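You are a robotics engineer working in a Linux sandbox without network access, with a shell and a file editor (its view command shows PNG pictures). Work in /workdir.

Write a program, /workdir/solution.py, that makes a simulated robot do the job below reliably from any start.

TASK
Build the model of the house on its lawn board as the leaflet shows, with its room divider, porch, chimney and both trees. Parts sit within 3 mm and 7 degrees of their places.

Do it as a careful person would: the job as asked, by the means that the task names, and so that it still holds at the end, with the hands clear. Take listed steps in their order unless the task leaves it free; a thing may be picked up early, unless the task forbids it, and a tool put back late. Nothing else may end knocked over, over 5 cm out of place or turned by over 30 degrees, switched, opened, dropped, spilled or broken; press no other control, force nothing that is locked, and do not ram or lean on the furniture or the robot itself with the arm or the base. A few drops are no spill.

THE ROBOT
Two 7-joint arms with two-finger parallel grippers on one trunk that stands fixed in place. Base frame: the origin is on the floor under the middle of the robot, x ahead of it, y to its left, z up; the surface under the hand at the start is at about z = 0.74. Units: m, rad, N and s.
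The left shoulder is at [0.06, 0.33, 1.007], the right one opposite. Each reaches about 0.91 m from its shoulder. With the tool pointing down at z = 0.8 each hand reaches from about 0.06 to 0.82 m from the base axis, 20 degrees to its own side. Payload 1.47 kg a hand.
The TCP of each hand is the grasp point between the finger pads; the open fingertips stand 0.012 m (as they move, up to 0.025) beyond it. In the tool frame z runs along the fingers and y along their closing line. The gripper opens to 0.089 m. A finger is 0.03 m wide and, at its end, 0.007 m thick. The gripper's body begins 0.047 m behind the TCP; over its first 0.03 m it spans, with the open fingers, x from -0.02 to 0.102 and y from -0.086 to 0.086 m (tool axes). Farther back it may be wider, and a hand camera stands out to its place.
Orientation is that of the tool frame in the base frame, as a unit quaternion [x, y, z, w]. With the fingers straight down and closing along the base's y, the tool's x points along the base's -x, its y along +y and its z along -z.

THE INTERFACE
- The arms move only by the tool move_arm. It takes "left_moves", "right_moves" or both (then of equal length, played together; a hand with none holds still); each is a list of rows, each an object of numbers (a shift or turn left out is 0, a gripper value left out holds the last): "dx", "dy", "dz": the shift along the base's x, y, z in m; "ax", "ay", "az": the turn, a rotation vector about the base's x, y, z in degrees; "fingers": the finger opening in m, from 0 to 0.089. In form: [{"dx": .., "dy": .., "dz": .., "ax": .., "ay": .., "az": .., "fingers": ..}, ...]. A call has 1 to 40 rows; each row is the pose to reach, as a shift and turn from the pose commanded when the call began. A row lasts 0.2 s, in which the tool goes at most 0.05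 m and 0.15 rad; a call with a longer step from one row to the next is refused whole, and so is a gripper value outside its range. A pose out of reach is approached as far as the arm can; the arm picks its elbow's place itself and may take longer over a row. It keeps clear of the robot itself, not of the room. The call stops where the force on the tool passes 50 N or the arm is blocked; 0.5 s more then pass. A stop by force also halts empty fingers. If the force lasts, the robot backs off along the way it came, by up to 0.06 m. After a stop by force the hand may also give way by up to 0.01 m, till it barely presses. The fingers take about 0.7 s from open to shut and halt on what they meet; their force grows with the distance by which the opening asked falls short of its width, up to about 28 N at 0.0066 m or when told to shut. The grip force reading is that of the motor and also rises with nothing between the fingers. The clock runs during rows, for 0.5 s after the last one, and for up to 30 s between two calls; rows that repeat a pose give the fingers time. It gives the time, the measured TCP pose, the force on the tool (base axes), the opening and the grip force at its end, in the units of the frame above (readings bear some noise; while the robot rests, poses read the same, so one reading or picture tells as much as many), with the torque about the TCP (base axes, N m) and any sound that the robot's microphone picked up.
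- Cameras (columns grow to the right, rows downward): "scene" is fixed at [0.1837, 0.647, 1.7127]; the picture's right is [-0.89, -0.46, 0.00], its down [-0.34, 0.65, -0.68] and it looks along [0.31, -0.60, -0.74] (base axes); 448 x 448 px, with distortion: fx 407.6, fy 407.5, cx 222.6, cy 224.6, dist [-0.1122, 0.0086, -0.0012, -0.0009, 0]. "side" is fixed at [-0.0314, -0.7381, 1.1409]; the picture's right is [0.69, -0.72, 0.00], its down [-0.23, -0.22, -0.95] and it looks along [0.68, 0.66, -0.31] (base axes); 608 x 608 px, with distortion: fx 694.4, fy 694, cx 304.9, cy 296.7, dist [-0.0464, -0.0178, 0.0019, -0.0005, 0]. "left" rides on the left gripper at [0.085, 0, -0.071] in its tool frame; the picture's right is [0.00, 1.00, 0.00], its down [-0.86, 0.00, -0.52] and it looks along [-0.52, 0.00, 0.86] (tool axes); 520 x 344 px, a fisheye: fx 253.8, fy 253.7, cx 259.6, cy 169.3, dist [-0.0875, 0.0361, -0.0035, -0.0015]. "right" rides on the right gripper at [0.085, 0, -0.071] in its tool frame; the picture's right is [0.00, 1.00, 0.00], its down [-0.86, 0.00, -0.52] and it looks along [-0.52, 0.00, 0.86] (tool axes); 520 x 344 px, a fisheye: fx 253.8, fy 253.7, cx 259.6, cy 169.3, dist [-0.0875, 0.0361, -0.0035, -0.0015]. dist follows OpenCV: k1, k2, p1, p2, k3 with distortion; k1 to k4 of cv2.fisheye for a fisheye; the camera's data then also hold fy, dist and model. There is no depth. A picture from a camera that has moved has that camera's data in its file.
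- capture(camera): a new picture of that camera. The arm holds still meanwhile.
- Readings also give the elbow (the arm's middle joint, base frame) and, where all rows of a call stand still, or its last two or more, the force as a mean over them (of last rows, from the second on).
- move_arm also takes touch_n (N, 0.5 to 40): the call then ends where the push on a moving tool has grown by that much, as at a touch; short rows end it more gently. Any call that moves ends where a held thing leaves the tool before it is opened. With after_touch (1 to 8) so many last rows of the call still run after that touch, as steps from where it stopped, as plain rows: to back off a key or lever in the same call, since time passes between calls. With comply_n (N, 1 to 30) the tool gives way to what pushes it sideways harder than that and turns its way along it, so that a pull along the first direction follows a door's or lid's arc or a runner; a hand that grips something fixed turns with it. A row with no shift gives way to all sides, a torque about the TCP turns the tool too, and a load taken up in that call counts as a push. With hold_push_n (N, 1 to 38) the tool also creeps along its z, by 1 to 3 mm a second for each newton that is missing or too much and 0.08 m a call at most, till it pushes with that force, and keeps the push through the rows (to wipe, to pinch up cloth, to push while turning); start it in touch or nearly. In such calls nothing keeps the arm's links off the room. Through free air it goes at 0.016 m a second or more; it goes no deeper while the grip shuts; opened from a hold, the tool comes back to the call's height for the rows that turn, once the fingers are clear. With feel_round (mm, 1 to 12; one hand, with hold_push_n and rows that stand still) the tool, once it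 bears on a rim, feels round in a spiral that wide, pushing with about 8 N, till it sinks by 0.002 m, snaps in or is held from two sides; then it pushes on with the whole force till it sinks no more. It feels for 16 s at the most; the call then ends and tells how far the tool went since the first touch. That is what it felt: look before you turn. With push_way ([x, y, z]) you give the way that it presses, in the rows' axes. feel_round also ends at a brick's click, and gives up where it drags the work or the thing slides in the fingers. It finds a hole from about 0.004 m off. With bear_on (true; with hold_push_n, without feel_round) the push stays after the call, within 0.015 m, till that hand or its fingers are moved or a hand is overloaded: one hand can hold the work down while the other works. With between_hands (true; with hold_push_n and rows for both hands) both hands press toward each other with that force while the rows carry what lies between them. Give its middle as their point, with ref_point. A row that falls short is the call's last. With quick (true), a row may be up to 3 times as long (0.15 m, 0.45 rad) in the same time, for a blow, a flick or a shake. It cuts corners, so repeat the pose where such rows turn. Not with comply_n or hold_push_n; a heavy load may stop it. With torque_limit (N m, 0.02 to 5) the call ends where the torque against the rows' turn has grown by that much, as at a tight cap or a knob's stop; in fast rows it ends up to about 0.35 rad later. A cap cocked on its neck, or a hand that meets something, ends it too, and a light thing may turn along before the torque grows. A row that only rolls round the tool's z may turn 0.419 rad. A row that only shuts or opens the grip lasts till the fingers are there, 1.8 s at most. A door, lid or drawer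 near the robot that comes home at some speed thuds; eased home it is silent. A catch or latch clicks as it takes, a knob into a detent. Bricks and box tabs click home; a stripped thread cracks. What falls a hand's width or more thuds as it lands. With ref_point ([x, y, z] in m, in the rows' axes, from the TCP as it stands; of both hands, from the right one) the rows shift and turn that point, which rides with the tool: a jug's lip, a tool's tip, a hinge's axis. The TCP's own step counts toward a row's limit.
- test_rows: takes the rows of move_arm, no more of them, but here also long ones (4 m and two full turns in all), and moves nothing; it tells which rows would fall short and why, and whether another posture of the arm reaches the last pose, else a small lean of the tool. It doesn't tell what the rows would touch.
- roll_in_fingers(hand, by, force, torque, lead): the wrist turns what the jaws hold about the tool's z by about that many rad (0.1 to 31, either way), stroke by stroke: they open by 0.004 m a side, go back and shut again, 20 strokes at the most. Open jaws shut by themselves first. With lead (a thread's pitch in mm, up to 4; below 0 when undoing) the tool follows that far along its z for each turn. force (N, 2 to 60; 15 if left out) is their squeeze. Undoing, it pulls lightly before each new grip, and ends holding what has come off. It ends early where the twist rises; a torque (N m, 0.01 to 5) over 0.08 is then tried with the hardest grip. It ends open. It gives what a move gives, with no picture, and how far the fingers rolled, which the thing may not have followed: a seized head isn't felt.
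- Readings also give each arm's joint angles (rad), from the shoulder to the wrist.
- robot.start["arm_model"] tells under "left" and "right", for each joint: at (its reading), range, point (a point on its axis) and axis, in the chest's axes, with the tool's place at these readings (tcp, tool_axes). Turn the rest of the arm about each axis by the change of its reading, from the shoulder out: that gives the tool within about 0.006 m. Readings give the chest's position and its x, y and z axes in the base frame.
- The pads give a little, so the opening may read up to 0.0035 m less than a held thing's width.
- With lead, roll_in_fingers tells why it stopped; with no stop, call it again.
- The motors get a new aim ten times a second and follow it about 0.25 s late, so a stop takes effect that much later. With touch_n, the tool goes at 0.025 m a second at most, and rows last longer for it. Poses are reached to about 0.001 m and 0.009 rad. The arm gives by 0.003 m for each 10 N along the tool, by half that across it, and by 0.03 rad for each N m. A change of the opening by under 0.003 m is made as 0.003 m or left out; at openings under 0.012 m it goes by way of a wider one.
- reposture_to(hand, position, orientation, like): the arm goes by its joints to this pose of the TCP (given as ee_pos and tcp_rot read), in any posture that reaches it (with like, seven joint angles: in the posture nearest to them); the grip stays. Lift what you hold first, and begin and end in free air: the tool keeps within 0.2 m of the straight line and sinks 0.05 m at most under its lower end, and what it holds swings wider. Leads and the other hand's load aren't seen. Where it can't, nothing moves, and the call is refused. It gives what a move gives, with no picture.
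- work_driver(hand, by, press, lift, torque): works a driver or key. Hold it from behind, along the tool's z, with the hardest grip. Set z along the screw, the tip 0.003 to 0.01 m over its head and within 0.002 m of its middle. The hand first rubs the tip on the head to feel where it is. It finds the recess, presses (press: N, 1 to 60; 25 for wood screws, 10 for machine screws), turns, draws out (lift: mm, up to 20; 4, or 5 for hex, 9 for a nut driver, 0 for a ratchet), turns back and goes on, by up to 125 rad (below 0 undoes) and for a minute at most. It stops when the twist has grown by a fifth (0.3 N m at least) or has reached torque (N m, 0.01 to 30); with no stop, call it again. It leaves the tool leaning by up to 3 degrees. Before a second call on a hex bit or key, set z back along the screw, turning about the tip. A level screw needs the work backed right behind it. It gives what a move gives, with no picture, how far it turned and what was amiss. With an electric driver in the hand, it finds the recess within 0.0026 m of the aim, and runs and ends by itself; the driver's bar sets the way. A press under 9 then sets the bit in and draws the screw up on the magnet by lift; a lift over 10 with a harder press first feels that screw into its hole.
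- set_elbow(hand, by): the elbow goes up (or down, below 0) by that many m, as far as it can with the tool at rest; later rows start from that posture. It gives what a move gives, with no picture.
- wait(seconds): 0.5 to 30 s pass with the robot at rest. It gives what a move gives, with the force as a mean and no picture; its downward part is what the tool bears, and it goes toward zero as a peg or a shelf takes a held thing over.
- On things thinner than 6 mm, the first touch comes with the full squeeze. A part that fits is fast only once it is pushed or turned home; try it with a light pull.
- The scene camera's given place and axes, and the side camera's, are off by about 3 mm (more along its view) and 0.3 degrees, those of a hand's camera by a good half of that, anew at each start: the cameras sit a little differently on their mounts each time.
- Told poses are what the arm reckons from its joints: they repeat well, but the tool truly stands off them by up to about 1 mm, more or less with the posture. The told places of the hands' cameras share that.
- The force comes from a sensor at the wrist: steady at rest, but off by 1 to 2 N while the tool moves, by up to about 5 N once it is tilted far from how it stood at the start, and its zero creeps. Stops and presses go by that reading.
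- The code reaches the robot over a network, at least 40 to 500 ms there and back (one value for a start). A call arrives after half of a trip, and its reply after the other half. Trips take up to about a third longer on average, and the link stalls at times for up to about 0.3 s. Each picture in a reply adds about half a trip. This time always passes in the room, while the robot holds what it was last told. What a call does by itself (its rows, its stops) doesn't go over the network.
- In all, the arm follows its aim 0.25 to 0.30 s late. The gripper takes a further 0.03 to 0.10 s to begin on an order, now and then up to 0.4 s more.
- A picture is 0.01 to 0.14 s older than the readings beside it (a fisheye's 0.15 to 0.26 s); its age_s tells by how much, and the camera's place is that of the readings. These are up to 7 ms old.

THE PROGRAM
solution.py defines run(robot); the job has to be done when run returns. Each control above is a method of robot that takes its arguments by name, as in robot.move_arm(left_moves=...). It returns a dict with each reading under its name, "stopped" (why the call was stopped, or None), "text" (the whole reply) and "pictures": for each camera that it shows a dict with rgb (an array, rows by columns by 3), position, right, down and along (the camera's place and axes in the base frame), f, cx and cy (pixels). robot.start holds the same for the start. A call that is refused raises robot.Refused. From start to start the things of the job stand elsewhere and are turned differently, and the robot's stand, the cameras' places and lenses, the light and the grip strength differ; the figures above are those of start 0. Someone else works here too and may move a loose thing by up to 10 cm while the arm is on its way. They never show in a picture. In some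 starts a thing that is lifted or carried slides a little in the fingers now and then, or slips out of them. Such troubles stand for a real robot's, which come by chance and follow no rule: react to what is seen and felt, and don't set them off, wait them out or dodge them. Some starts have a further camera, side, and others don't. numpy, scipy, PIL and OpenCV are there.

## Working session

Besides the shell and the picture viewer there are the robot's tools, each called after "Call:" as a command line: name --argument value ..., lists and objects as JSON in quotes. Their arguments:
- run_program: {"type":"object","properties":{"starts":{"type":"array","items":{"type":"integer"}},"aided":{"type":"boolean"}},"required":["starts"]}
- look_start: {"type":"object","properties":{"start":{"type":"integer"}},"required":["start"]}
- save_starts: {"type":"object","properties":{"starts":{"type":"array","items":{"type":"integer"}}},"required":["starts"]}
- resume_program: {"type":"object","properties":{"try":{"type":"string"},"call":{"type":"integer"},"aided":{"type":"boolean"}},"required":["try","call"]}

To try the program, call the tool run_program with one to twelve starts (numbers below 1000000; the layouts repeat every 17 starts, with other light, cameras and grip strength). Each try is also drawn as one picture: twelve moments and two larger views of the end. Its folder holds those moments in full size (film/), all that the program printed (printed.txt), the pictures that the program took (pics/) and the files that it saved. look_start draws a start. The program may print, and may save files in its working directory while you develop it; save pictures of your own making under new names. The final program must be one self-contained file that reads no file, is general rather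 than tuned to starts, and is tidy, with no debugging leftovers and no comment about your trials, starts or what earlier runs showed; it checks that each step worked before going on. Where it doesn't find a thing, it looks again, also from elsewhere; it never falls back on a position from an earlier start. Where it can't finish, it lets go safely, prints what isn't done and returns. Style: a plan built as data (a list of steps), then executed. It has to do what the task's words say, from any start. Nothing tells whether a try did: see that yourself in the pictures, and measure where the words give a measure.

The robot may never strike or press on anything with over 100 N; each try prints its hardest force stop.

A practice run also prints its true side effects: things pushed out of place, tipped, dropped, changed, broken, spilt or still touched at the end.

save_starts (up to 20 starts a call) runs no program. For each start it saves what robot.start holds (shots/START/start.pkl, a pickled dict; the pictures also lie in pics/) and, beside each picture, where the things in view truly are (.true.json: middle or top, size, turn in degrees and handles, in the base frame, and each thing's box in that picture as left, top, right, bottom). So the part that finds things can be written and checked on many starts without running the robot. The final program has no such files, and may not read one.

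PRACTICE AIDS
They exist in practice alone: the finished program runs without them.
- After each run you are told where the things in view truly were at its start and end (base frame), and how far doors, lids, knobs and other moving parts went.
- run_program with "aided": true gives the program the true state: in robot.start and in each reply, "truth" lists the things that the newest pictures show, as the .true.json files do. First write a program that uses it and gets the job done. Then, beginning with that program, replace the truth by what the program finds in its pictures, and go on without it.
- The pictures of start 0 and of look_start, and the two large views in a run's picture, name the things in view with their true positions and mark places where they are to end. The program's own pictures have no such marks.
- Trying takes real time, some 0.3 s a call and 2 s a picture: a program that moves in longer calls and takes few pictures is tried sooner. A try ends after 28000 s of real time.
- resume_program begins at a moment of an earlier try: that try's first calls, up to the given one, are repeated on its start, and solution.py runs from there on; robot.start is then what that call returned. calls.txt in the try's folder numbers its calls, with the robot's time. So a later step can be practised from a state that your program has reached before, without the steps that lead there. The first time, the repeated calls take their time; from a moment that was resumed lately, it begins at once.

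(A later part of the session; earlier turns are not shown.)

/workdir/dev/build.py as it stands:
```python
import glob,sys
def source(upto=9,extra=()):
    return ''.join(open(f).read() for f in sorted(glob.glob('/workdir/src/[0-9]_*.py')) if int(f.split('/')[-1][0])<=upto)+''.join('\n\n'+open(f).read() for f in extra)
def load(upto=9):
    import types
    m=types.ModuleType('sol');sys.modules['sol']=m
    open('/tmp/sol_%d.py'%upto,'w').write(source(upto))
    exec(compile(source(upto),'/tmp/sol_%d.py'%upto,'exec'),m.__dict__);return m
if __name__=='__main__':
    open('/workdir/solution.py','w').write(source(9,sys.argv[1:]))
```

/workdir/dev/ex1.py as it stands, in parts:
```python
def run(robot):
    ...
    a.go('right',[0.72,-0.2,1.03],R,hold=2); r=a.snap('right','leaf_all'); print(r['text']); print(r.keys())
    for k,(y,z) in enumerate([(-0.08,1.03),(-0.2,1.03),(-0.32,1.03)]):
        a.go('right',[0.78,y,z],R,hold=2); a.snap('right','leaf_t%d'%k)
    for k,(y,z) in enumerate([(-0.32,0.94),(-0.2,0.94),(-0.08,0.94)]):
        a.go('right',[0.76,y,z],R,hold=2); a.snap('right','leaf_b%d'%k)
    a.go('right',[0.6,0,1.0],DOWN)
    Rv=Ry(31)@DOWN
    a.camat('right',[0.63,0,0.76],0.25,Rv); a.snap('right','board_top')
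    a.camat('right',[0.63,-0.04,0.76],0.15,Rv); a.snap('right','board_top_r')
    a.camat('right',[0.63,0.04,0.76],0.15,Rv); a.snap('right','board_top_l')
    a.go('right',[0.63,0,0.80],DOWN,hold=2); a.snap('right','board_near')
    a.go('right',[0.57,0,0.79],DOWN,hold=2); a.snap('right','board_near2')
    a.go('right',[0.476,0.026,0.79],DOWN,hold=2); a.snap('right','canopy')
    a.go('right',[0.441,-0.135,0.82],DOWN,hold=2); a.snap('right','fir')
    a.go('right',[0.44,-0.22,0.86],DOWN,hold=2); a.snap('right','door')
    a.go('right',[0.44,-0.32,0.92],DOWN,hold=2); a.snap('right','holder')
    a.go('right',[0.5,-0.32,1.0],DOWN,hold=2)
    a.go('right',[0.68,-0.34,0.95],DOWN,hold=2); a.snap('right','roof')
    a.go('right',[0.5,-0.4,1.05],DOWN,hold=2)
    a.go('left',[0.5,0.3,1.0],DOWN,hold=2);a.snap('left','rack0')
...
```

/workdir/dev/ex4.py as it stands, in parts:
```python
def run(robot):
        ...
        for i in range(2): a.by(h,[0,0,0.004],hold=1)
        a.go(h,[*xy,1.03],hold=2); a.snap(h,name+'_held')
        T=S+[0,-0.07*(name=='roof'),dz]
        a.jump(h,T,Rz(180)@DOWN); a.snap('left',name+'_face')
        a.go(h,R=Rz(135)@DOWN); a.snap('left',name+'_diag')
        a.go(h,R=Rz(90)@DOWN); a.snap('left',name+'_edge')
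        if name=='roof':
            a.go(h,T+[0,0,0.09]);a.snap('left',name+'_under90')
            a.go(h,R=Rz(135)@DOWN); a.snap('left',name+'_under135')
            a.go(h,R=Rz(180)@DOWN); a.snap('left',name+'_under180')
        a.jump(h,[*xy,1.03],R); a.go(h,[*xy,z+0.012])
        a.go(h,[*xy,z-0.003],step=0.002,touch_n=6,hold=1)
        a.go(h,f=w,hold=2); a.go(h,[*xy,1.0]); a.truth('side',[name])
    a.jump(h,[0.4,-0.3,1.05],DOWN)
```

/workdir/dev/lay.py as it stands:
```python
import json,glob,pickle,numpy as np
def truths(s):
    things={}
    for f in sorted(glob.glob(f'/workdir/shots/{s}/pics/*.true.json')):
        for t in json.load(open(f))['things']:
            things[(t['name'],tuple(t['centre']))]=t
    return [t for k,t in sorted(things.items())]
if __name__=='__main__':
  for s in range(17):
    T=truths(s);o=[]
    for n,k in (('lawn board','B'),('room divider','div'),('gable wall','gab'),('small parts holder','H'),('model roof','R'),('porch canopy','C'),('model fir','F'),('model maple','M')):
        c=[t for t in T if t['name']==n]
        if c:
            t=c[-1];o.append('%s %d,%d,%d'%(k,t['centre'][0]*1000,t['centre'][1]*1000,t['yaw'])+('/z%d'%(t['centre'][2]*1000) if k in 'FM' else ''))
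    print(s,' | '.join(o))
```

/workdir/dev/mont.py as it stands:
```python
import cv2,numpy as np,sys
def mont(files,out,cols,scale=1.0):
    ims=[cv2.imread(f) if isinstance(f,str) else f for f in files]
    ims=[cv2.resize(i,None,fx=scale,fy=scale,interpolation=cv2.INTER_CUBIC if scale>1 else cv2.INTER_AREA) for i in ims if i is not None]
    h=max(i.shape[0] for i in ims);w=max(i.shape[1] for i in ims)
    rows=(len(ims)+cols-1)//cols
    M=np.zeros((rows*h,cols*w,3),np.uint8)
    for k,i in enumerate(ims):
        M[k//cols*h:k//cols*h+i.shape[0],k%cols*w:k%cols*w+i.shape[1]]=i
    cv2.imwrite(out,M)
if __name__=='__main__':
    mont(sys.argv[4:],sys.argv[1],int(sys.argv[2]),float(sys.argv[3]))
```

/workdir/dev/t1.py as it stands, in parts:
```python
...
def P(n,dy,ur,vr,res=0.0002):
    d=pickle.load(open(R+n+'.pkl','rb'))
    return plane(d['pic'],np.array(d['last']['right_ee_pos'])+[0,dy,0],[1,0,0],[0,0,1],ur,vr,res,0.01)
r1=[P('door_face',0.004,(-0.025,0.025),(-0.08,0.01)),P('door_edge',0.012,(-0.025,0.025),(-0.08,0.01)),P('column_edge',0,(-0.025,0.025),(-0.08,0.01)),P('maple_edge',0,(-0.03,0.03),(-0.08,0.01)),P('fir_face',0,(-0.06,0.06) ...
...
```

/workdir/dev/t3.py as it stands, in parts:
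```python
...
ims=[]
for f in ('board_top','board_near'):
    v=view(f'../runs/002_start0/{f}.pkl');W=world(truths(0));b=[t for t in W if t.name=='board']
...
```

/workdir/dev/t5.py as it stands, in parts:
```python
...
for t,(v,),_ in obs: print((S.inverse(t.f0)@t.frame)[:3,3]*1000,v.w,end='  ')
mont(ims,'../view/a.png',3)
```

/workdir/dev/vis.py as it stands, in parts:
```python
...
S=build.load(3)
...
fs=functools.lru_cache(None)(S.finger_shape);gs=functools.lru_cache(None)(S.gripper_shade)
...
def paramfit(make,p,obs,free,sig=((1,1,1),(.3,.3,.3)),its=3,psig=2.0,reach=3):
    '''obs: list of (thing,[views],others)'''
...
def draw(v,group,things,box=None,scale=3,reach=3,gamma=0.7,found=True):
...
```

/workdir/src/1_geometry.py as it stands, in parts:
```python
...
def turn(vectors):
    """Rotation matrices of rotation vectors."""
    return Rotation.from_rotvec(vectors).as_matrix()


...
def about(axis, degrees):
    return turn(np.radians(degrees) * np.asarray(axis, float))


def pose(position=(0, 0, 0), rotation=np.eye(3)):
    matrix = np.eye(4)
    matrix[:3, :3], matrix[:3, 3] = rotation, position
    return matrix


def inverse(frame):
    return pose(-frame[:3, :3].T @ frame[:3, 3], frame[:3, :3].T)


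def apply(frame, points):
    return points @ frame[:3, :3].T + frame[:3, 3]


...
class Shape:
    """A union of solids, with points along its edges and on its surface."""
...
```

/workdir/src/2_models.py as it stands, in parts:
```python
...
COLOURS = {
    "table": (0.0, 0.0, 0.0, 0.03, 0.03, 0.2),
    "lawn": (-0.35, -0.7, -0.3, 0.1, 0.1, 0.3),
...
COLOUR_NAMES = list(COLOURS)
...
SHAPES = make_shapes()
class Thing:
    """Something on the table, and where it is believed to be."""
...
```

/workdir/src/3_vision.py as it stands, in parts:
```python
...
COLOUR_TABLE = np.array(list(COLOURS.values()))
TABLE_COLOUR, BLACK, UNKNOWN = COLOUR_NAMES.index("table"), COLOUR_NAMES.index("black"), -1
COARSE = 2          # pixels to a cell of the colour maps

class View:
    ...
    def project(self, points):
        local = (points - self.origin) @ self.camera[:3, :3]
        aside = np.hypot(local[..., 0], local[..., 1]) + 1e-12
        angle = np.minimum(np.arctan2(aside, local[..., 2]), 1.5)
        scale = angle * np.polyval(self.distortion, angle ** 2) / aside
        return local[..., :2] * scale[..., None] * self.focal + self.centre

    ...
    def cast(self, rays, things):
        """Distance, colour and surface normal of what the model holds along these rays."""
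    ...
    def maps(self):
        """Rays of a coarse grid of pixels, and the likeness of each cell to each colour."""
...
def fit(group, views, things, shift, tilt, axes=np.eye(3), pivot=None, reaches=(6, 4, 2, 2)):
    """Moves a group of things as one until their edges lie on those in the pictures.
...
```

```bash
cd /workdir/dev; python3 - <<'E'
import re
s=open('../src/2_models.py').read()
a=s.index('    "table": (');b=s.index('}\nCOLOUR_NAMES')
s=s[:a]+'''    "table": (0.0, 0.0, -0.1, 0.018, 0.018, 0.17),
    "lawn": (-0.26, -0.5, -0.45, 0.03, 0.05, 0.18),
    "soil": (0.2, -0.2, -1.35, 0.06, 0.09, 0.2),
    "floor": (0.23, -0.4, -0.2, 0.025, 0.04, 0.2),
    "white": (0.01, -0.045, 0.0, 0.018, 0.028, 0.28),
    "hole": (0.15, -0.28, -1.3, 0.15, 0.2, 0.45),
    "wood": (0.2, -0.32, -0.3, 0.03, 0.045, 0.28),
    "yellow": (0.22, -0.96, -0.45, 0.04, 0.13, 0.28),
    "cream": (0.06, -0.15, -0.25, 0.027, 0.04, 0.33),
    "blue": (-0.13, 0.09, -0.45, 0.027, 0.03, 0.3),
    "pane": (-0.05, 0.04, -0.8, 0.06, 0.07, 0.33),
    "red": (0.8, -0.15, -0.8, 0.13, 0.1, 0.3),
    "brick": (0.47, -0.14, -0.7, 0.08, 0.045, 0.25),
    "stone": (0.0, -0.03, -0.2, 0.018, 0.022, 0.25),
    "slate": (-0.05, 0.08, -0.65, 0.02, 0.027, 0.22),
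    "orange": (0.5, -0.63, -0.5, 0.05, 0.07, 0.28),
    "bark": (0.22, -0.25, -0.85, 0.07, 0.08, 0.28),
    "needles": (-0.33, -0.24, -0.9, 0.05, 0.05, 0.25),
    "black": (0.01, -0.03, -1.4, 0.04, 0.06, 0.25),
'''+s[b:]
open('../src/2_models.py','w').write(s)
E
cat >> ../src/3_vision.py <<'E'


class Evidence:
    """How much better a group of things would explain a picture than the rest of the model does."""

    def __init__(self, view, others):
        self.view = view
        rays, valid, likeness = view.maps()
        depth, colour, _ = view.cast(rays.reshape(-1, 3), others)
        self.depth, colour = depth.reshape(valid.shape), colour.reshape(valid.shape)
        explained = np.take_along_axis(likeness, colour[..., None], axis=2)
        self.gain = (likeness - np.maximum(explained, 0.35)) * (valid & (colour != BLACK))[..., None]

    def seeds(self, colour):
        """Rays through the cells that have this colour and are not yet explained."""
        cells = cv2.erode((self.gain[..., colour] > 0.3).astype(np.uint8), np.ones((2, 2), np.uint8))
        return self.view.maps()[0][cells > 0]

    def score(self, points, normals, colours, areas):
        """The gain, in pixels, from surface points of several trial poses."""
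        view = self.view
        sight = view.origin - points
        distance = np.linalg.norm(sight, axis=-1)
        cells = np.floor((view.project(points) + 0.5) / COARSE).astype(int)
        column, row = (np.clip(cells[..., k], 0, self.depth.shape[1 - k] - 1) for k in (0, 1))
        seen = (column == cells[..., 0]) & (row == cells[..., 1]) & (distance < self.depth[row, column] + 0.006)
        pixels = np.maximum(np.sum(sight * normals, axis=-1), 0) / distance ** 3 * areas * view.focal[0] ** 2
        return np.sum(self.gain[row, column, colours] * pixels * seen, axis=-1), np.sum(pixels * seen, axis=-1)


class Search:
    """Looks for a group of things by their colours, trying many poses of the first of them."""

    def __init__(self, group, views, things):
        self.random = np.random.default_rng(1)
        self.evidence = [Evidence(view, [thing for thing in things if thing not in group and thing.frame is not None])
                         for view in views]
        self.places = [np.eye(4) if thing is group[0] else inverse(group[0].frame) @ thing.frame for thing in group]
        count = 150 if len(group) == 1 else 80
        parts = [(apply(place, shape.points[:count]), shape.normals[:count] @ place[:3, :3].T,
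                  shape.point_colours[:count], np.full(count, shape.area / count))
                 for place, shape in zip(self.places, (thing.shape for thing in group))]
        self.points, self.normals, self.colours, self.areas = map(np.concatenate, zip(*parts))
        self.middle = group[0].shape.middle

    def rate(self, frames):
        """Gain and visible size, in pixels, at each of these poses."""
        rotations = np.swapaxes(frames[:, :3, :3], 1, 2)
        points, normals = self.points @ rotations + frames[:, None, :3, 3], self.normals @ rotations
        return np.sum([each.score(points, normals, self.colours, self.areas) for each in self.evidence], axis=0)

    def guesses(self, rests, count):
        """Poses, turned and slid from resting ones, that cover a pixel of the right colour."""
        colour = np.bincount(self.colours, self.areas * (self.colours != COLOUR_NAMES.index("soil"))).argmax()
        seeds = [np.hstack([np.tile(each.view.origin, (len(rays), 1)), rays])
                 for each in self.evidence for rays in [each.seeds(colour)]]
        seeds = np.vstack(seeds)
        seeds = seeds[seeds[:, 5] < -0.3]
        if not len(seeds):
            return np.zeros((0, 4, 4))
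        seeds = self.random.choice(seeds, count)
        frames = self.random.choice(rests, count)
        frames[:, :3, :3] = turn(self.random.uniform(0, 2 * np.pi, (count, 1)) * Z) @ frames[:, :3, :3]
        points = np.einsum("nij,nj->ni", frames[:, :3, :3], self.random.choice(self.points[self.colours == colour], count))
        reach = (points[:, 2] + frames[:, 2, 3] - seeds[:, 2]) / seeds[:, 5]
        frames[:, :2, 3] = (seeds[:, :3] + reach[:, None] * seeds[:, 3:] - points)[:, :2]
        return frames

    def improve(self, frames, shift, tilt, axes=np.eye(3), keep=8, rounds=7, tries=30):
        """Lets the best few unlike poses climb by ever smaller random steps; best first."""
        frames = frames[np.argsort(-self.rate(frames)[0])]
        best = []
        for frame in frames[:300]:
            if len(best) < keep and all(np.abs((frame - other)[:3] * [1, 1, 1, 20]).max() > 0.4 for other in best):
                best.append(frame)
        best = np.array(best)
        for size in np.geomspace(1, 0.12, rounds):
            steps = self.random.normal(size=(len(best) * tries, 6)) * np.r_[np.array(shift) * MM, np.radians(tilt)] * size
            steps[::tries] = 0
            trials = np.repeat(best, tries, axis=0)
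            middles = trials[:, :3, :3] @ self.middle + trials[:, :3, 3] + steps[:, :3] @ axes.T
            trials[:, :3, :3] = turn(steps[:, 3:] @ axes.T) @ trials[:, :3, :3]
            trials[:, :3, 3] = middles - trials[:, :3, :3] @ self.middle
            gains = self.rate(trials)[0].reshape(len(best), tries)
            best = trials.reshape(len(best), tries, 4, 4)[np.arange(len(best)), gains.argmax(axis=1)]
        return best[np.argsort(-gains.max(axis=1))]
E
cat > t8.py <<'E'
from vis import *
import time
cal=pickle.load(open('cal.pkl','rb'));poses=pickle.load(open('poses.pkl','rb'))
def lying(sh,tilt,z):
    R=S.about(S.Y,tilt);return S.pose((0,0,z-(sh.hull@R.T)[:,2].min()),R)
firs={}
for s in range(6):
    V=[view(f'../runs/006_start{s}/{h}{k}.pkl',cal[s,h]) for h in S.HANDS for k in (1,2,3)]
    T=[S.Thing(n,S.SHAPES[n],f) for n,f in poses[s]];W=[];o=[]
    for n in ('board','divider','holder','roof','canopy','maple','fir'):
        t0=time.time();t=S.Thing(n,S.SHAPES[n]);se=S.Search([t],V,W)
        z={'board':.76,'divider':.75,'holder':.758}.get(n,.74)
        rests=np.array([lying(t.shape,101,.74),lying(t.shape,101,.75)] if n=='fir' else [S.pose((0,0,z))]+([S.pose((0,0,.75))] if n=='maple' else []))
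        b=se.improve(se.guesses(rests,1500),(12,12,0),(0,0,12));t.frame=b[0];g=se.rate(b[:1])[:,0]
        m=S.fit([t],V,W,(5,5,2),(2,2,5));W.append(t)
        tr=[x for x in T if x.name==n][0]
        o.append('%s g%d/%d s%.2f d%.1f a%.0f t%.1f'%(n,g[0],g[1],m.support,np.linalg.norm(t.middle-tr.middle)*1000,S.gap(t.frame,tr.frame)[1],time.time()-t0))
        if n=='divider': W+=[x for x in T if x.name in('rack','gable','window wall','doorway wall')]
        if n=='holder': W+=[x for x in T if x.name in('door','column','chimney')]
        if n=='fir': firs[s]=t.frame
    print(s,o)
pickle.dump(firs,open('firs.pkl','wb'))
E
python3 t8.py
```

```text
0 ['board g50148/103839 s0.99 d0.1 a0 t1.0', 'divider g2210/4717 s0.89 d1.6 a180 t0.7', 'holder g11511/25082 s0.81 d0.7 a1 t0.7', 'roof g17744/30619 s0.98 d0.1 a0 t0.8', 'canopy g3333/5487 s0.97 d1.2 a180 t0.7', 'maple g778/1835 s0.99 d0.1 a153 t0.7', 'fir g804/1715 s0.81 d2.1 a89 t0.7']
1 ['board g43571/93335 s0.89 d0.1 a0 t1.0', 'divider g2877/5341 s0.82 d2.1 a180 t0.7', 'holder g13398/30470 s0.71 d0.3 a0 t0.7', 'roof g17360/30600 s0.88 d2.3 a0 t0.7', 'canopy g1190/5806 s0.75 d0.4 a180 t0.8', 'maple g1277/2863 s0.87 d0.2 a86 t0.8', 'fir g1394/2554 s0.83 d1.4 a88 t0.7']
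2 ['board g45459/95956 s0.98 d0.2 a0 t1.0', 'divider g1145/3116 s0.77 d1.5 a180 t0.7', 'holder g13637/30814 s0.84 d0.3 a0 t0.7', 'roof g16983/30139 s0.86 d2.3 a179 t0.8', 'canopy g914/6745 s0.89 d0.5 a1 t0.8', 'maple g890/2117 s0.99 d0.6 a177 t0.7', 'fir g1542/2930 s0.75 d1.9 a91 t0.8']
3 ['board g52345/104820 s0.99 d0.3 a0 t1.1', 'divider g3356/6205 s0.85 d0.7 a180 t0.7', 'holder g9864/22819 s0.87 d0.9 a0 t0.7', 'roof g17122/31123 s0.82 d1.6 a180 t0.8', 'canopy g1408/4577 s0.84 d0.2 a1 t0.7', 'maple g1005/2007 s0.98 d0.5 a22 t0.8', 'fir g739/1620 s0.81 d9.0 a88 t0.8']
4 ['board g44541/95864 s0.96 d0.3 a0 t1.1', 'divider g3139/5688 s0.74 d0.6 a1 t0.8', 'holder g13152/28655 s0.85 d0.3 a0 t0.8', 'roof g19267/32676 s0.87 d2.3 a179 t0.8', 'canopy g3469/6247 s0.84 d0.2 a180 t0.7', 'maple g649/1704 s0.98 d0.3 a177 t0.7', 'fir g1606/3098 s0.86 d3.1 a95 t0.7']
5 ['board g45258/95106 s0.99 d0.3 a0 t1.1', 'divider g1225/2880 s0.82 d0.3 a180 t0.8', 'holder g12768/29557 s0.85 d0.4 a0 t0.8', 'roof g19849/33731 s0.83 d0.5 a180 t0.8', 'canopy g3732/6556 s0.96 d0.4 a1 t0.8', 'maple g1202/2425 s0.99 d0.9 a150 t0.8', 'fir g1055/2593 s0.88 d3.4 a91 t0.7']
```

```bash
cd /workdir/dev; cat > t9.py <<'E'
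from vis import *
from vis import S
cal=pickle.load(open('cal.pkl','rb'));poses=pickle.load(open('poses.pkl','rb'));firs=pickle.load(open('firs.pkl','rb'))
box,lathe,patch,bore,slot,tab,trunk,Solid,plate=S.box,S.lathe,S.patch,S.bore,S.slot,S.tab,S.trunk,S.Solid,S.plate
G0={h:np.median([view(f'../runs/006_start0/{h}{k}.pkl').grey for k in range(4)],0) for h in S.HANDS}
def v0(run,name,hand=None):
    v=view(f'../runs/00{run}_start0/{name}.pkl',hand=hand);v.camera=v.camera@cal[0,v.hand];v.grey=G0[v.hand];return v
def W(s): return [S.Thing(n,S.SHAPES[n],firs[s] if n=='fir' else f) for n,f in poses[s]]
def get(w,n): return [t for t in w if t.name==n][0]
SV={s:[view(f'../runs/006_start{s}/{h}{k}.pkl',cal[s,h]) for h in S.HANDS for k in range(4)] for s in range(6)}
def obs(n,close=(),starts=range(6),ks=range(8)):
    o=[]
    for v in close: w=W(0);o.append((get(w,n),[v],w))
    for s in starts:
        for k in ks: w=W(s);o.append((get(w,n),[SV[s][k]],w))
    return o
if __name__=='__main__':
  def board(p):
    def sl(x,y,l,w): return patch((x-l/2,x+l/2),(y-w/2,y+w/2),'hole',3)
    so=[box((-150,150),(-100,100),(-20,0),'soil'),patch((-150,150),(-100,100),'lawn'),patch((-p['fx'],p['fx']),(p['f0'],p['f1']),'floor',2),
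      patch((-p['px'],p['px']),(p['py'],p['f0']),'white',2),patch((-p['wx'],p['wx']),(-100,p['py']),'white',2),
      sl(0,p['by'],p['bl'],p['w']),sl(0,p['fy'],p['dl'],p['w']),sl(p['dx'],p['dy'],p['w'],p['dvl']),sl(p['cx'],p['cy'],p['cw'],p['cw'])]
    for s in (-1,1): so+=[sl(p['gx']*s,p['gy'],p['w'],p['gl']),sl(p['fsx']*s,p['fy'],p['fl'],p['w']),bore((p['kx']*s,p['ky']),p['kr']),bore((p['tx']*s,p['ty']),p['tr'])]
    return S.Shape(so,spacing=.005)
  p=dict(fx=85,f0=-30,f1=80,px=40,py=-72,wx=16,by=76,bl=119.5,w=8.5,fy=-26,dl=16.5,dx=-35,dy=25,dvl=59.5,cx=50,cy=53,cw=18.5,gx=81,gy=25,gl=80.5,fsx=42.5,fl=40.5,kx=28,ky=-54,kr=5.25,tx=122,ty=-55,tr=4.25)
  paramfit(board,p,obs('board',[v0(2,n) for n in ('board_near','board_near2','board_top','board_top_l','board_top_r')],ks=(2,6)),list(p),sig=((2,2,2),(.3,.3,.3)))
  def holder(p):
    return S.Shape([box((-p['a'],p['a']),(-p['b'],p['b']),(-18,0),'wood'),slot((-56,-28),16),bore((0,-28),5.25),bore((56,-28),5.25),bore((p['x0'],p['y']),p['r']),bore((p['x1'],p['y']),p['r']),slot((56,28),18,18)],spacing=.004)
  p=dict(a=80,b=50,x0=-56,x1=0,y=28,r=4.25);paramfit(holder,p,obs('holder',[v0(2,'holder'),v0(5,'column_above')],ks=(4,7)),list(p),sig=((2,2,2),(.3,.3,1)))
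  def fir(p):
    return S.Shape([trunk(4,p['z0']+1,'bark')]+[lathe([(p[f'r{i}'],p[f'z{i}']),(p[f'r{i}'],p[f'z{i}']+p[f'h{i}']),(p[f't{i}'],p[f'z{i+1}']+(i<2))],'needles') for i in range(3)],spacing=.002)
  p=dict(z0=27,z1=45,z2=61,z3=85,r0=17,r1=14,r2=10,h0=4,h1=3,h2=2,t0=9,t1=7,t2=1.5)
  o=obs('fir',[v0(2,'fir'),v0(5,'fir_above'),v0(2,'canopy')],ks=(2,3,7));paramfit(fir,p,o,[k for k in p if k!='z3'],sig=((3,3,2),(3,3,3)),its=5)
  mont([draw(x[1][0],[x[0]],x[2],scale=520) for x in o[:3]],'../view/a.png',3)
  def roof(p):
    so=[box((-96,96),(-p['fw'],p['fw']),(48,p['top']),'slate')]
    for side in (-1,1):
        def slab(xs,ys,lo,up,c): return Solid([(x,side*y,p['z']-p['pitch']/55*y+z) for x in xs for y in ys for z in (lo,up)],c)
        so.append(slab((-96,96),(0,p['y']),0,p['t'],'slate'));so+=[slab((e*p['b0'],e*p['b1']),(0,p['by']),-p['bh'],1,'white') for e in (-1,1)]
        if side>0: so.append(slab((p['hx']-p['hw']/2,p['hx']+p['hw']/2),(p['hy']-p['hv']/2,p['hy']+p['hv']/2),p['t']-1,p['t']+.1,'hole'))
    return S.Shape(so,spacing=.004)
  p=dict(fw=5,top=63,z=46.5,pitch=36,y=66,t=6.5,b0=86,b1=89,by=62,bh=6,hx=50,hy=28,hw=20,hv=20)
  o=obs('roof',[v0(2,'roof'),v0(5,'roof_above'),v0(5,'chimney_above')],ks=(5,6))
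  a=v0(5,'roof_grip');g=S.inverse(a.tool)@get(W(0),'roof').frame
  for n in ('face','edge','diag','under90','under135','under180'):
    v=v0(5,'roof_'+n,'left');l=v.last;tool=S.pose(l['right_ee_pos'],S.Rotation.from_quat(l['right_tcp_rot']).as_matrix());v.table=-1
    o.insert(0,(S.Thing('roof',S.SHAPES['roof'],tool@g),[v],[S.Thing('f',fs(0.01),tool),S.Thing('k',gs(0.01),tool)]))
  paramfit(roof,p,o,[k for k in p if k!='top'],sig=((3,3,3),(1,1,1)),its=5)
  mont([draw(x[1][0],[x[0]],x[2],scale=780) for x in [o[k] for k in (0,2,3,4,5,6)]],'../view/b.png',2)
E
python3 t9.py
```

```text
rms 0.23 fx=85.25(0.07) f0=-30.23(0.06) f1=80.06(0.11) px=40.31(0.07) py=-72.06(0.09) wx=16.25(0.07) by=76.07(0.09) bl=120.51(0.44) w=8.23(0.06) fy=-26.10(0.06) dl=16.62(0.36) dx=-35.02(0.08) dy=24.89(0.24) dvl=60.26(0.46) cx=50.00(0.16) cy=52.93(0.19) cw=18.01(0.24) gx=81.09(0.07) gy=24.78(0.29) gl=80.02(0.55) fsx=43.01(0.15) fl=40.43(0.31) kx=27.99(0.12) ky=-54.16(0.12) kr=5.13(0.08) tx=122.10(0.20) ty=-55.10(0.20) tr=3.94(0.15)
rms 0.31 a=80.17(0.16) b=49.84(0.12) x0=-56.00(0.80) x1=-0.03(0.37) y=27.85(0.30) r=4.02(0.22)
rms 0.32 z0=26.32(0.21) z1=44.50(0.26) z2=64.88(0.80) r0=16.91(0.13) r1=13.47(0.14) r2=9.05(0.18) h0=8.19(0.50) h1=7.09(0.62) h2=4.83(0.96) t0=9.00(0.49) t1=7.35(0.51) t2=2.71(0.25)
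rms 0.31 fw=4.63(0.06) z=48.84(0.27) pitch=35.53(0.20) y=66.34(0.10) t=5.67(0.11) b0=87.37(0.35) b1=87.32(0.35) by=61.45(1.04) bh=6.47(0.21) hx=50.10(0.28) hy=27.75(0.20) hw=19.81(0.44) hv=19.90(0.35)
```

View /workdir/view/a.png

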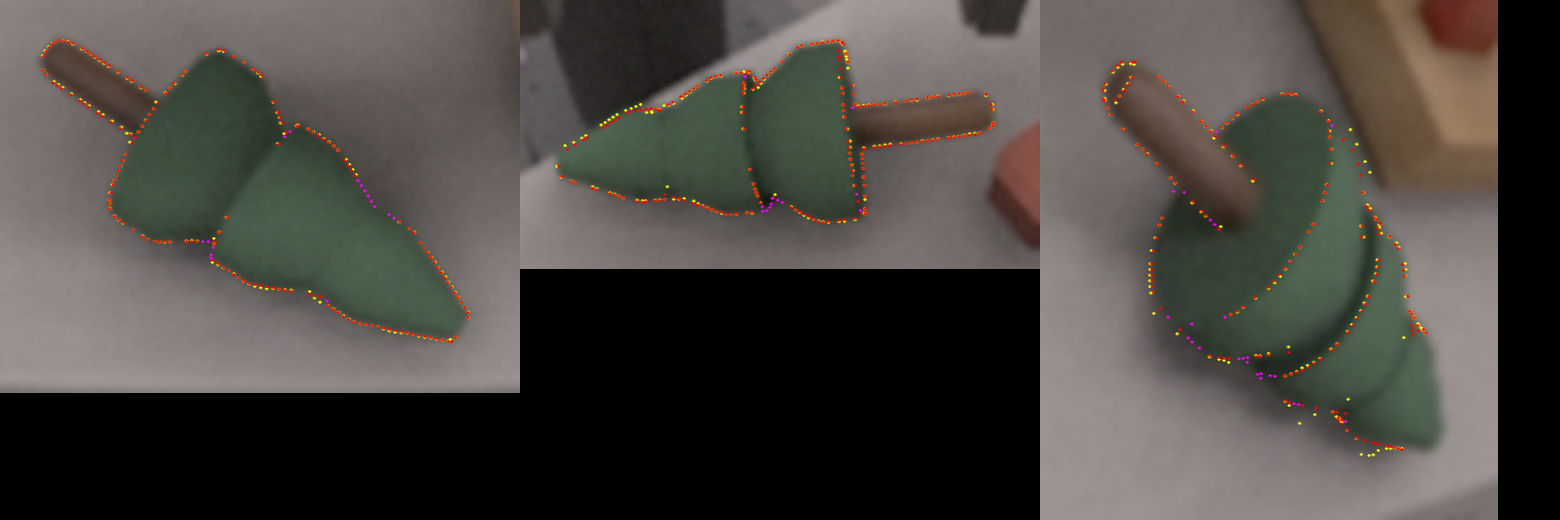

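View /workdir/view/b.png

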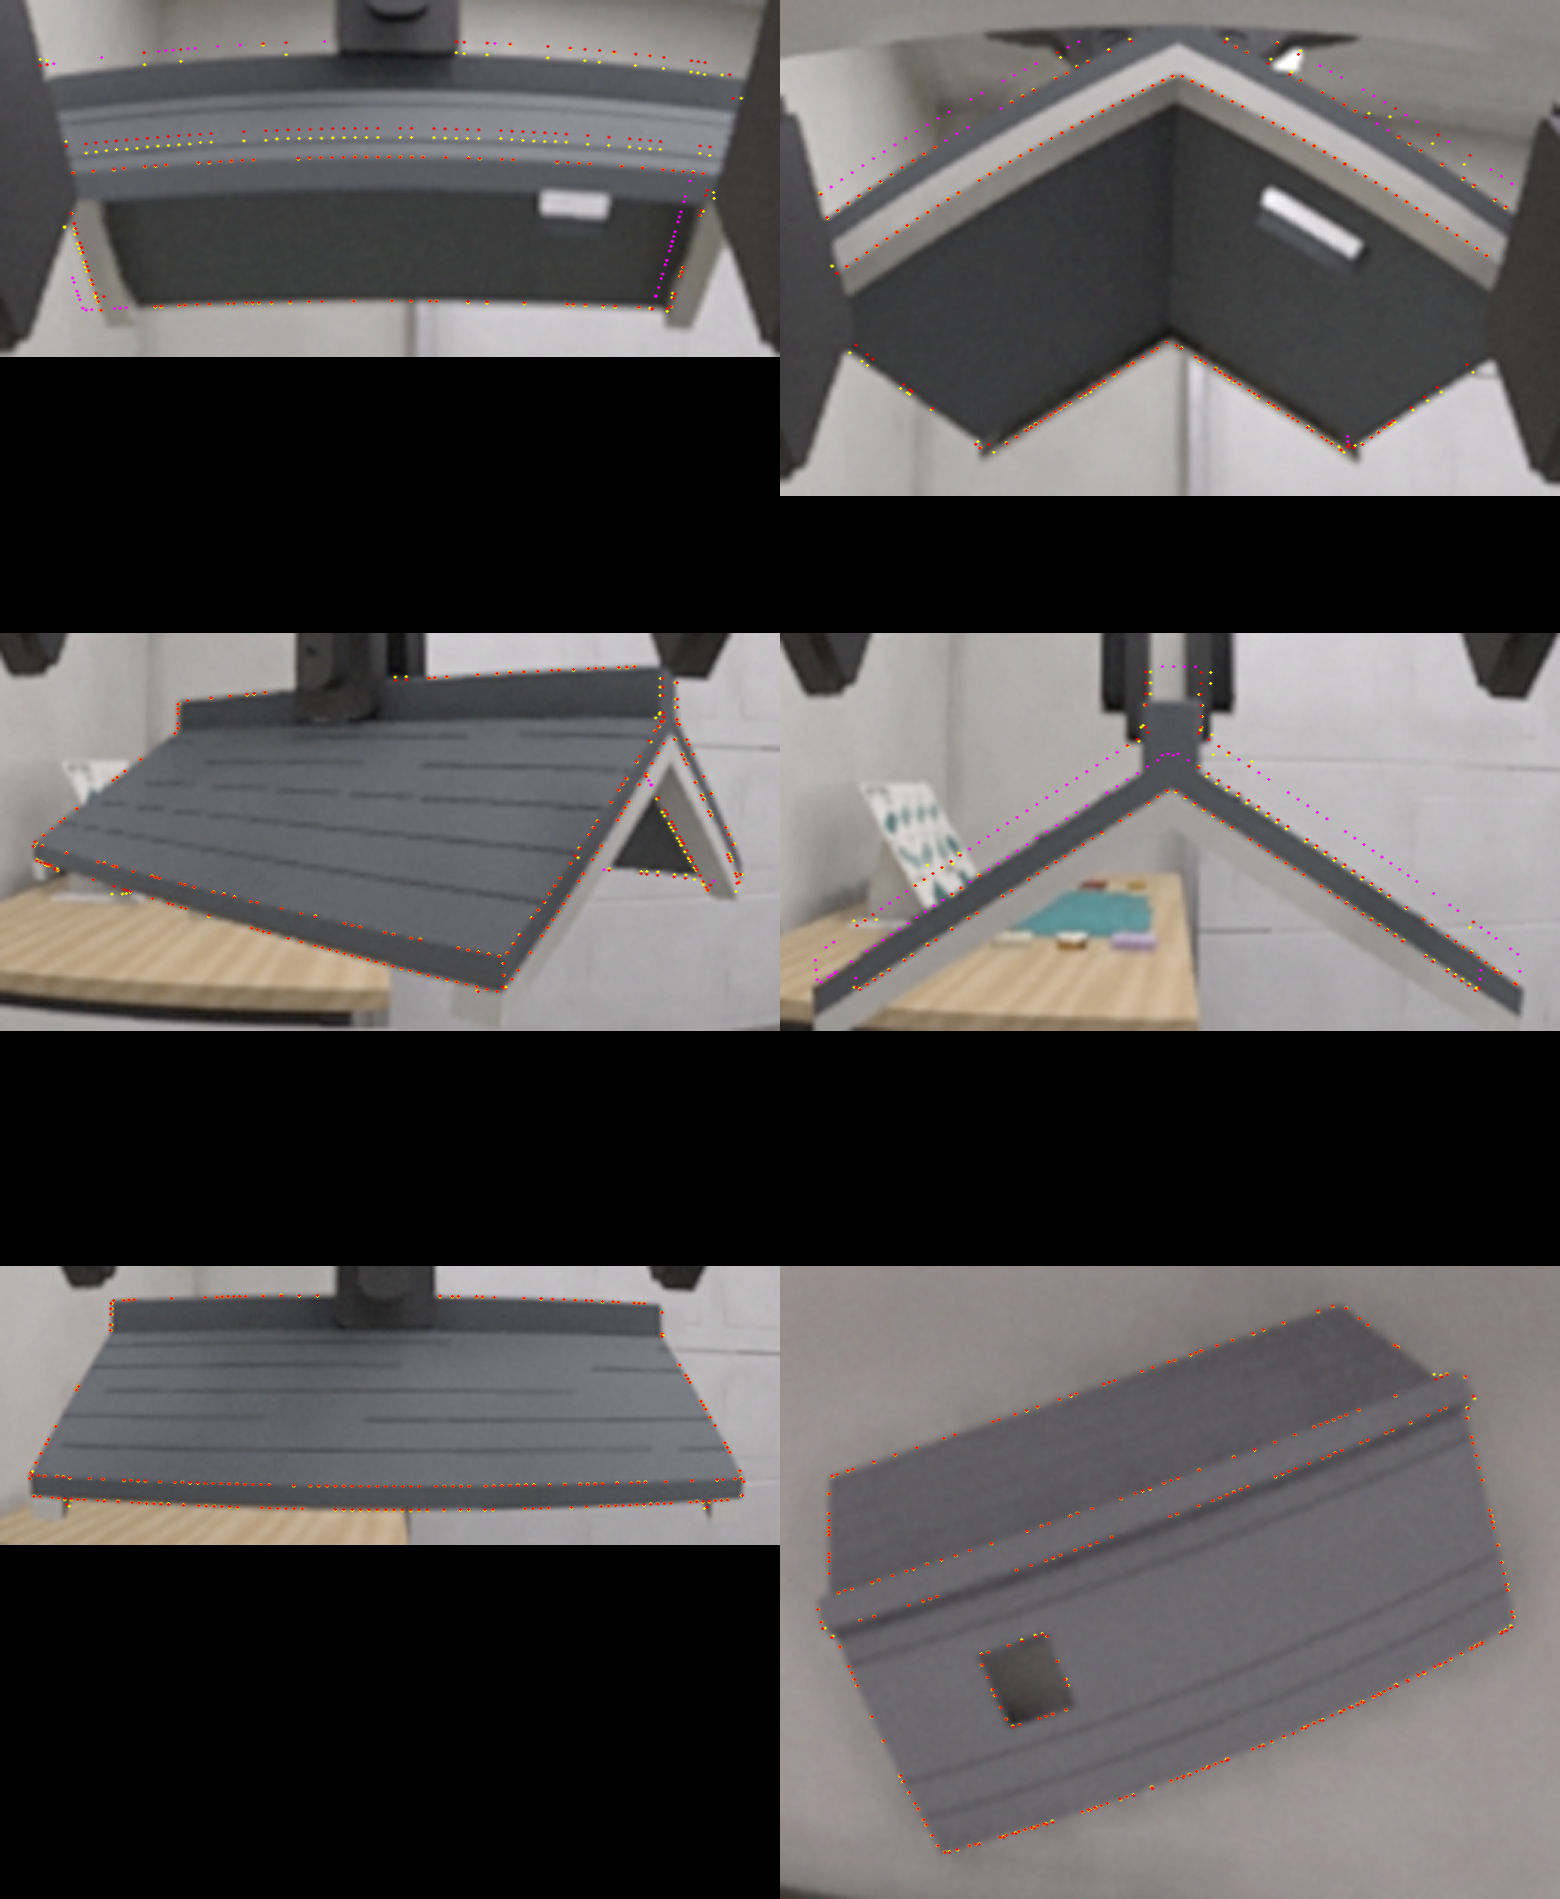

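```bash
cd /workdir/dev; cat > t10.py <<'E'
from t9 import *
def tool(v,h): l=v.last;return S.pose(l[h+'_ee_pos'],S.Rotation.from_quat(l[h+'_tcp_rot']).as_matrix())
def held(run,name,n,g,h,w):
    v=v0(run,name,'left' if h=='right' else 'right');T=tool(v,h);v.table=-1
    return (S.Thing(n,S.SHAPES[n],T@g),[v],[S.Thing('f',fs(w),T),S.Thing('k',gs(w),T)])
def roof(p):
    so=[box((-96,96),(-p['fw'],p['fw']),(49,p['top']),'slate')]
    for side in (-1,1):
        def slab(sec,ys,c): return Solid([(x,side*y,p['z']-p['pitch']/55*y+z) for x,z in sec for y in ys],c)
        r=lambda xs,zs:[(x,z) for x in xs for z in zs]
        so.append(slab(r((-96,96),(0,p['t'])),(0,p['y']),'slate'));so+=[slab([(e*p['b0'],.5),(e*p['b1'],.5),(e*p['b1'],-p['bh']),(e*p['b2'],-p['bh'])],(0,p['by']),'white') for e in (-1,1)]
        if side>0: so.append(slab(r((p['hx']-p['hw']/2,p['hx']+p['hw']/2),(p['t']-1,p['t']+.1)),(p['hy']-p['hv']/2,p['hy']+p['hv']/2),'hole'))
    return S.Shape(so,spacing=.004)
p=dict(fw=5,top=63,z=47,pitch=36,y=66,t=5.5,b0=85.5,b1=91,b2=90,by=66,bh=5,hx=50,hy=28,hw=20,hv=20)
o=obs('roof',[v0(2,'roof'),v0(5,'roof_above'),v0(5,'chimney_above')],ks=(5,6))
a=v0(5,'roof_grip');g=S.pose((0,0,.004))@S.inverse(a.tool)@get(W(0),'roof').frame
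for n in ('face','edge','diag','under90','under135','under180'): o.insert(0,held(5,'roof_'+n,'roof',g,'right',.01))
paramfit(roof,p,o,[k for k in p if k!='top'],sig=((3,3,3),(1,1,1)),its=6)
ims=[draw(x[1][0],[x[0]],x[2],scale=520) for x in [o[k] for k in (0,2,4)]]
def win(x,p): return [box((x-p['ww'],x+p['ww']),(-4.1,4.1),(p['w0'],p['w1']),'white'),box((x-p['ww']+p['f'],x+p['ww']-p['f']),(-4.15,4.15),(p['w0']+p['f'],p['w1']-p['f']),'pane')]
def doorway(p): return S.Shape([box((-76.5,-p['d']),(-4,4),(8,75),'cream'),box((p['d'],76.5),(-4,4),(8,75),'cream'),box((-20,20),(-4,4),(p['dh'],75),'cream'),tab(-p['tx'],p['tl']),tab(p['tx'],p['tl']),*win(-p['wx'],p),*win(p['wx'],p)])
p=dict(d=13,dh=54,tx=43,tl=40,wx=54,ww=12,w0=36,w1=62,f=1.5)
a=v0(4,'doorway_held','left');g=S.pose((0,0,.823-.75),S.about(S.Y,180))
o=[held(4,'doorway_face','doorway wall',g,'left',.008)]+obs('doorway wall',[v0(2,'rack%d'%k) for k in range(4)],ks=(1,2))
paramfit(doorway,p,o,list(p),sig=((3,3,3),(1,1,1)),its=5);ims.append(draw(o[0][1][0],[o[0][0]],o[0][2],scale=520))
def window(p): return S.Shape([box((-76.5,76.5),(-4,4),(8,75),'cream'),tab(0,p['tl']),*win(-p['wx'],p),*win(p['wx'],p),*win(0,p)])
p=dict(tl=120,wx=50,ww=12,w0=36,w1=62,f=1.5)
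o=[held(4,'window_face','window wall',g,'left',.008)]+obs('window wall',[v0(2,'rack%d'%k) for k in range(4)],ks=(1,2))
paramfit(window,p,o,list(p),sig=((3,3,3),(1,1,1)),its=5);ims.append(draw(o[0][1][0],[o[0][0]],o[0][2],scale=520))
def gable(p): return S.Shape([plate([(-55,8),(55,8),(55,p['e']),(p['a'],p['t']),(-p['a'],p['t']),(-55,p['e'])],(-4,4),'blue'),tab(0,80),*win(0,p)])
p=dict(e=75,t=111,a=.3,ww=12,w0=36,w1=62,f=1.5)
o=obs('gable',[v0(2,'rack%d'%k) for k in range(4)],ks=(1,2))
paramfit(gable,p,o,[k for k in p if k!='a'],sig=((2,2,1),(1,1,1)),its=5);ims.append(draw(o[1][1][0],[o[1][0]],o[1][2],scale=520))
def chim(p): return S.Shape([tab(0,p['w'],p['w'],'brick',p['c']+1),box((-11,11),(-11,11),(p['c'],136),'stone')])
p=dict(w=18,c=130);o=obs('chimney',[v0(5,'chimney_above'),v0(2,'holder'),v0(5,'column_above')],ks=(4,6,7));paramfit(chim,p,o,list(p),sig=((2,2,1),(1,1,1)))
def col(p): return S.Shape([trunk(p['r'],p['h'],'white'),lathe([(p['pr'],p['h']-1),(p['pr'],61.5),(p['tr'],64)],'white',sides=12)],spacing=.002)
p=dict(r=5,h=56,pr=2.3,tr=1.5);o=obs('column',[v0(5,'column_above'),v0(2,'holder'),v0(2,'door'),v0(5,'maple_above'),v0(5,'door_above')],ks=(4,7));paramfit(col,p,o,list(p),sig=((2,2,1),(1,1,1)));ims.append(draw(o[3][1][0],[o[3][0]],o[3][2],scale=400))
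def can(p): return S.Shape([box((-40,40),(-23,23),(0,10),'slate')]+[lathe([(p['r'],-.06),(p['r'],10.06)],'hole',(x*p['x'],p['y']),12) for x in (-1,1)])
p=dict(r=2.7,x=28,y=0);o=obs('canopy',[v0(2,'canopy')],starts=[0],ks=(3,7));paramfit(can,p,o,list(p),sig=((2,2,1),(1,1,1)));ims.append(draw(o[0][1][0],[o[0][0]],o[0][2],scale=400))
def div(p): return S.Shape([box((-46.5,46.5),(-4,4),(8,68),'yellow'),tab(0,p['tl'])])
p=dict(tl=60);o=[held(4,'divider_face','divider',S.pose((0,0,.816-.75),S.about(S.Y,180)),'left',.008)];paramfit(div,p,o,list(p),sig=((3,3,3),(1,1,1)));ims.append(draw(o[0][1][0],[o[0][0]],o[0][2],scale=400))
mont(ims,'../view/a.png',3)
E
python3 t10.py
```

```text
rms 0.32 fw=4.62(0.06) z=49.04(0.25) pitch=35.20(0.18) y=66.35(0.10) t=5.58(0.09) b0=84.92(1.27) b1=93.66(0.26) b2=93.51(0.98) by=65.88(0.66) bh=5.78(0.17) hx=50.16(0.22) hy=27.87(0.25) hw=19.84(0.35) hv=19.99(0.46)
rms 0.26 d=12.88(0.08) dh=54.58(0.23) tx=42.94(0.25) tl=39.69(0.47) wx=52.08(0.07) ww=10.82(0.07) w0=34.52(0.14) w1=57.85(0.11) f=0.00(0.08)
rms 0.28 tl=120.08(0.81) wx=50.11(0.07) ww=10.81(0.06) w0=34.48(0.12) w1=57.78(0.10) f=-0.00(0.07)
rms 0.28 e=74.88(0.36) t=110.13(0.39) ww=10.56(0.19) w0=33.03(0.56) w1=59.81(0.43) f=0.00(0.21)
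rms 0.32 w=17.57(0.09) c=130.55(0.21)
rms 0.38 r=5.05(0.09) h=55.91(0.41) pr=2.56(0.20) tr=1.94(0.20)
rms 0.31 r=2.90(0.19) x=28.17(0.25) y=-0.04(0.29)
rms 0.28 tl=60.44(0.65)
```

View /workdir/view/a.png

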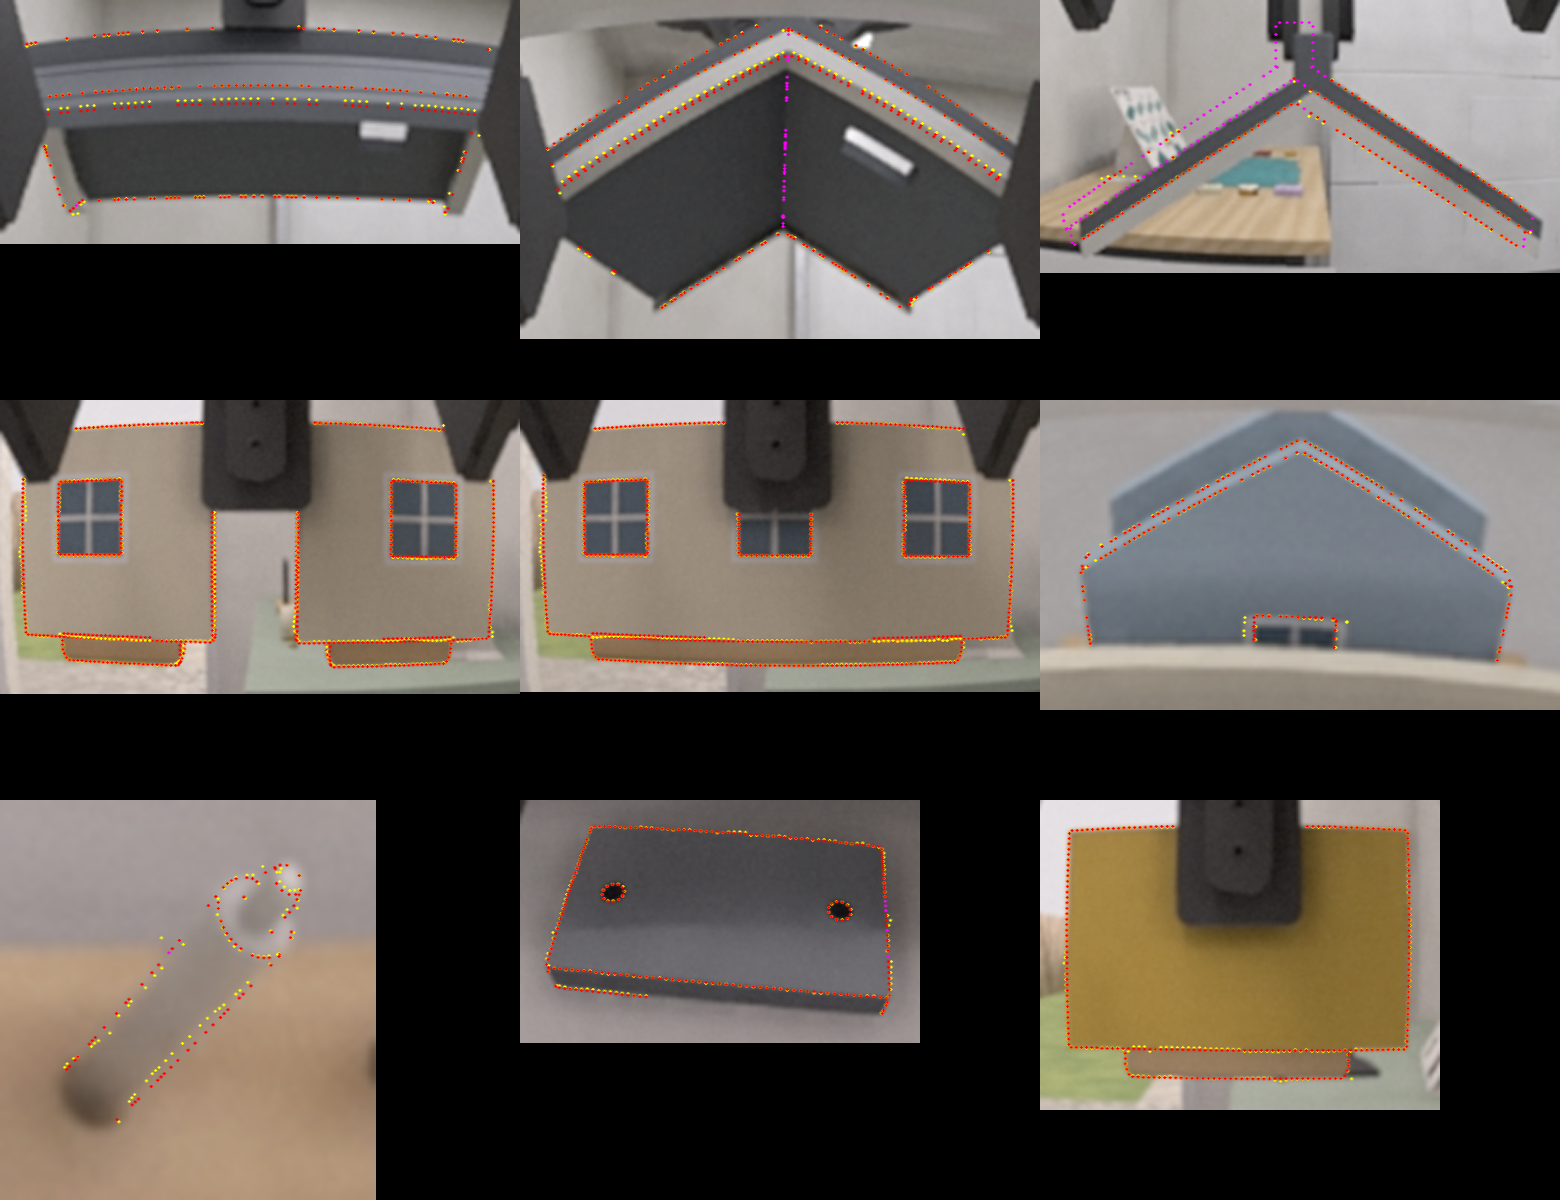

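```bash
cd /workdir/dev; cat > t11.py <<'E'
from t9 import *
ims=[]
def crop(v,t):
    p=v.project(S.apply(t.frame,t.shape.hull));a=np.maximum(p.min(0)-6,0).astype(int);b=(p.max(0)+6).astype(int)
    im=v.image[a[1]:b[1],a[0]:b[0],::-1];lo,hi=np.percentile(im,2),np.percentile(im,75)
    im=np.clip((im-lo)/(hi-lo)*220,0,255).astype(np.uint8);s=380/max(im.shape);return cv2.resize(im,None,fx=s,fy=s,interpolation=cv2.INTER_CUBIC)[::-1,::-1]
t=get(W(0),'canopy')
for v in (v0(2,'canopy'),v0(2,'fir'),v0(5,'door_above'),SV[0][3]): ims.append(crop(v,t))
for s in (3,4,5):
    t=get(W(s),'canopy');ims+=[crop(SV[s][3],t),crop(SV[s][7],t)]
im=cv2.imread('../shots/0/pics/000_side.png')[345:392,130:205].astype(float);ims.append(cv2.resize(np.clip(im*2,0,255).astype(np.uint8),None,fx=5,fy=5,interpolation=cv2.INTER_CUBIC))
im=cv2.imread('../runs/002_start0/leaf_b1.png')[::-1,::-1][80:155,180:265];ims.append(cv2.resize(im,None,fx=4.4,fy=4.4,interpolation=cv2.INTER_CUBIC))
mont(ims,'../view/a.png',4)
E
python3 t11.py
```

```text
(no output)
```

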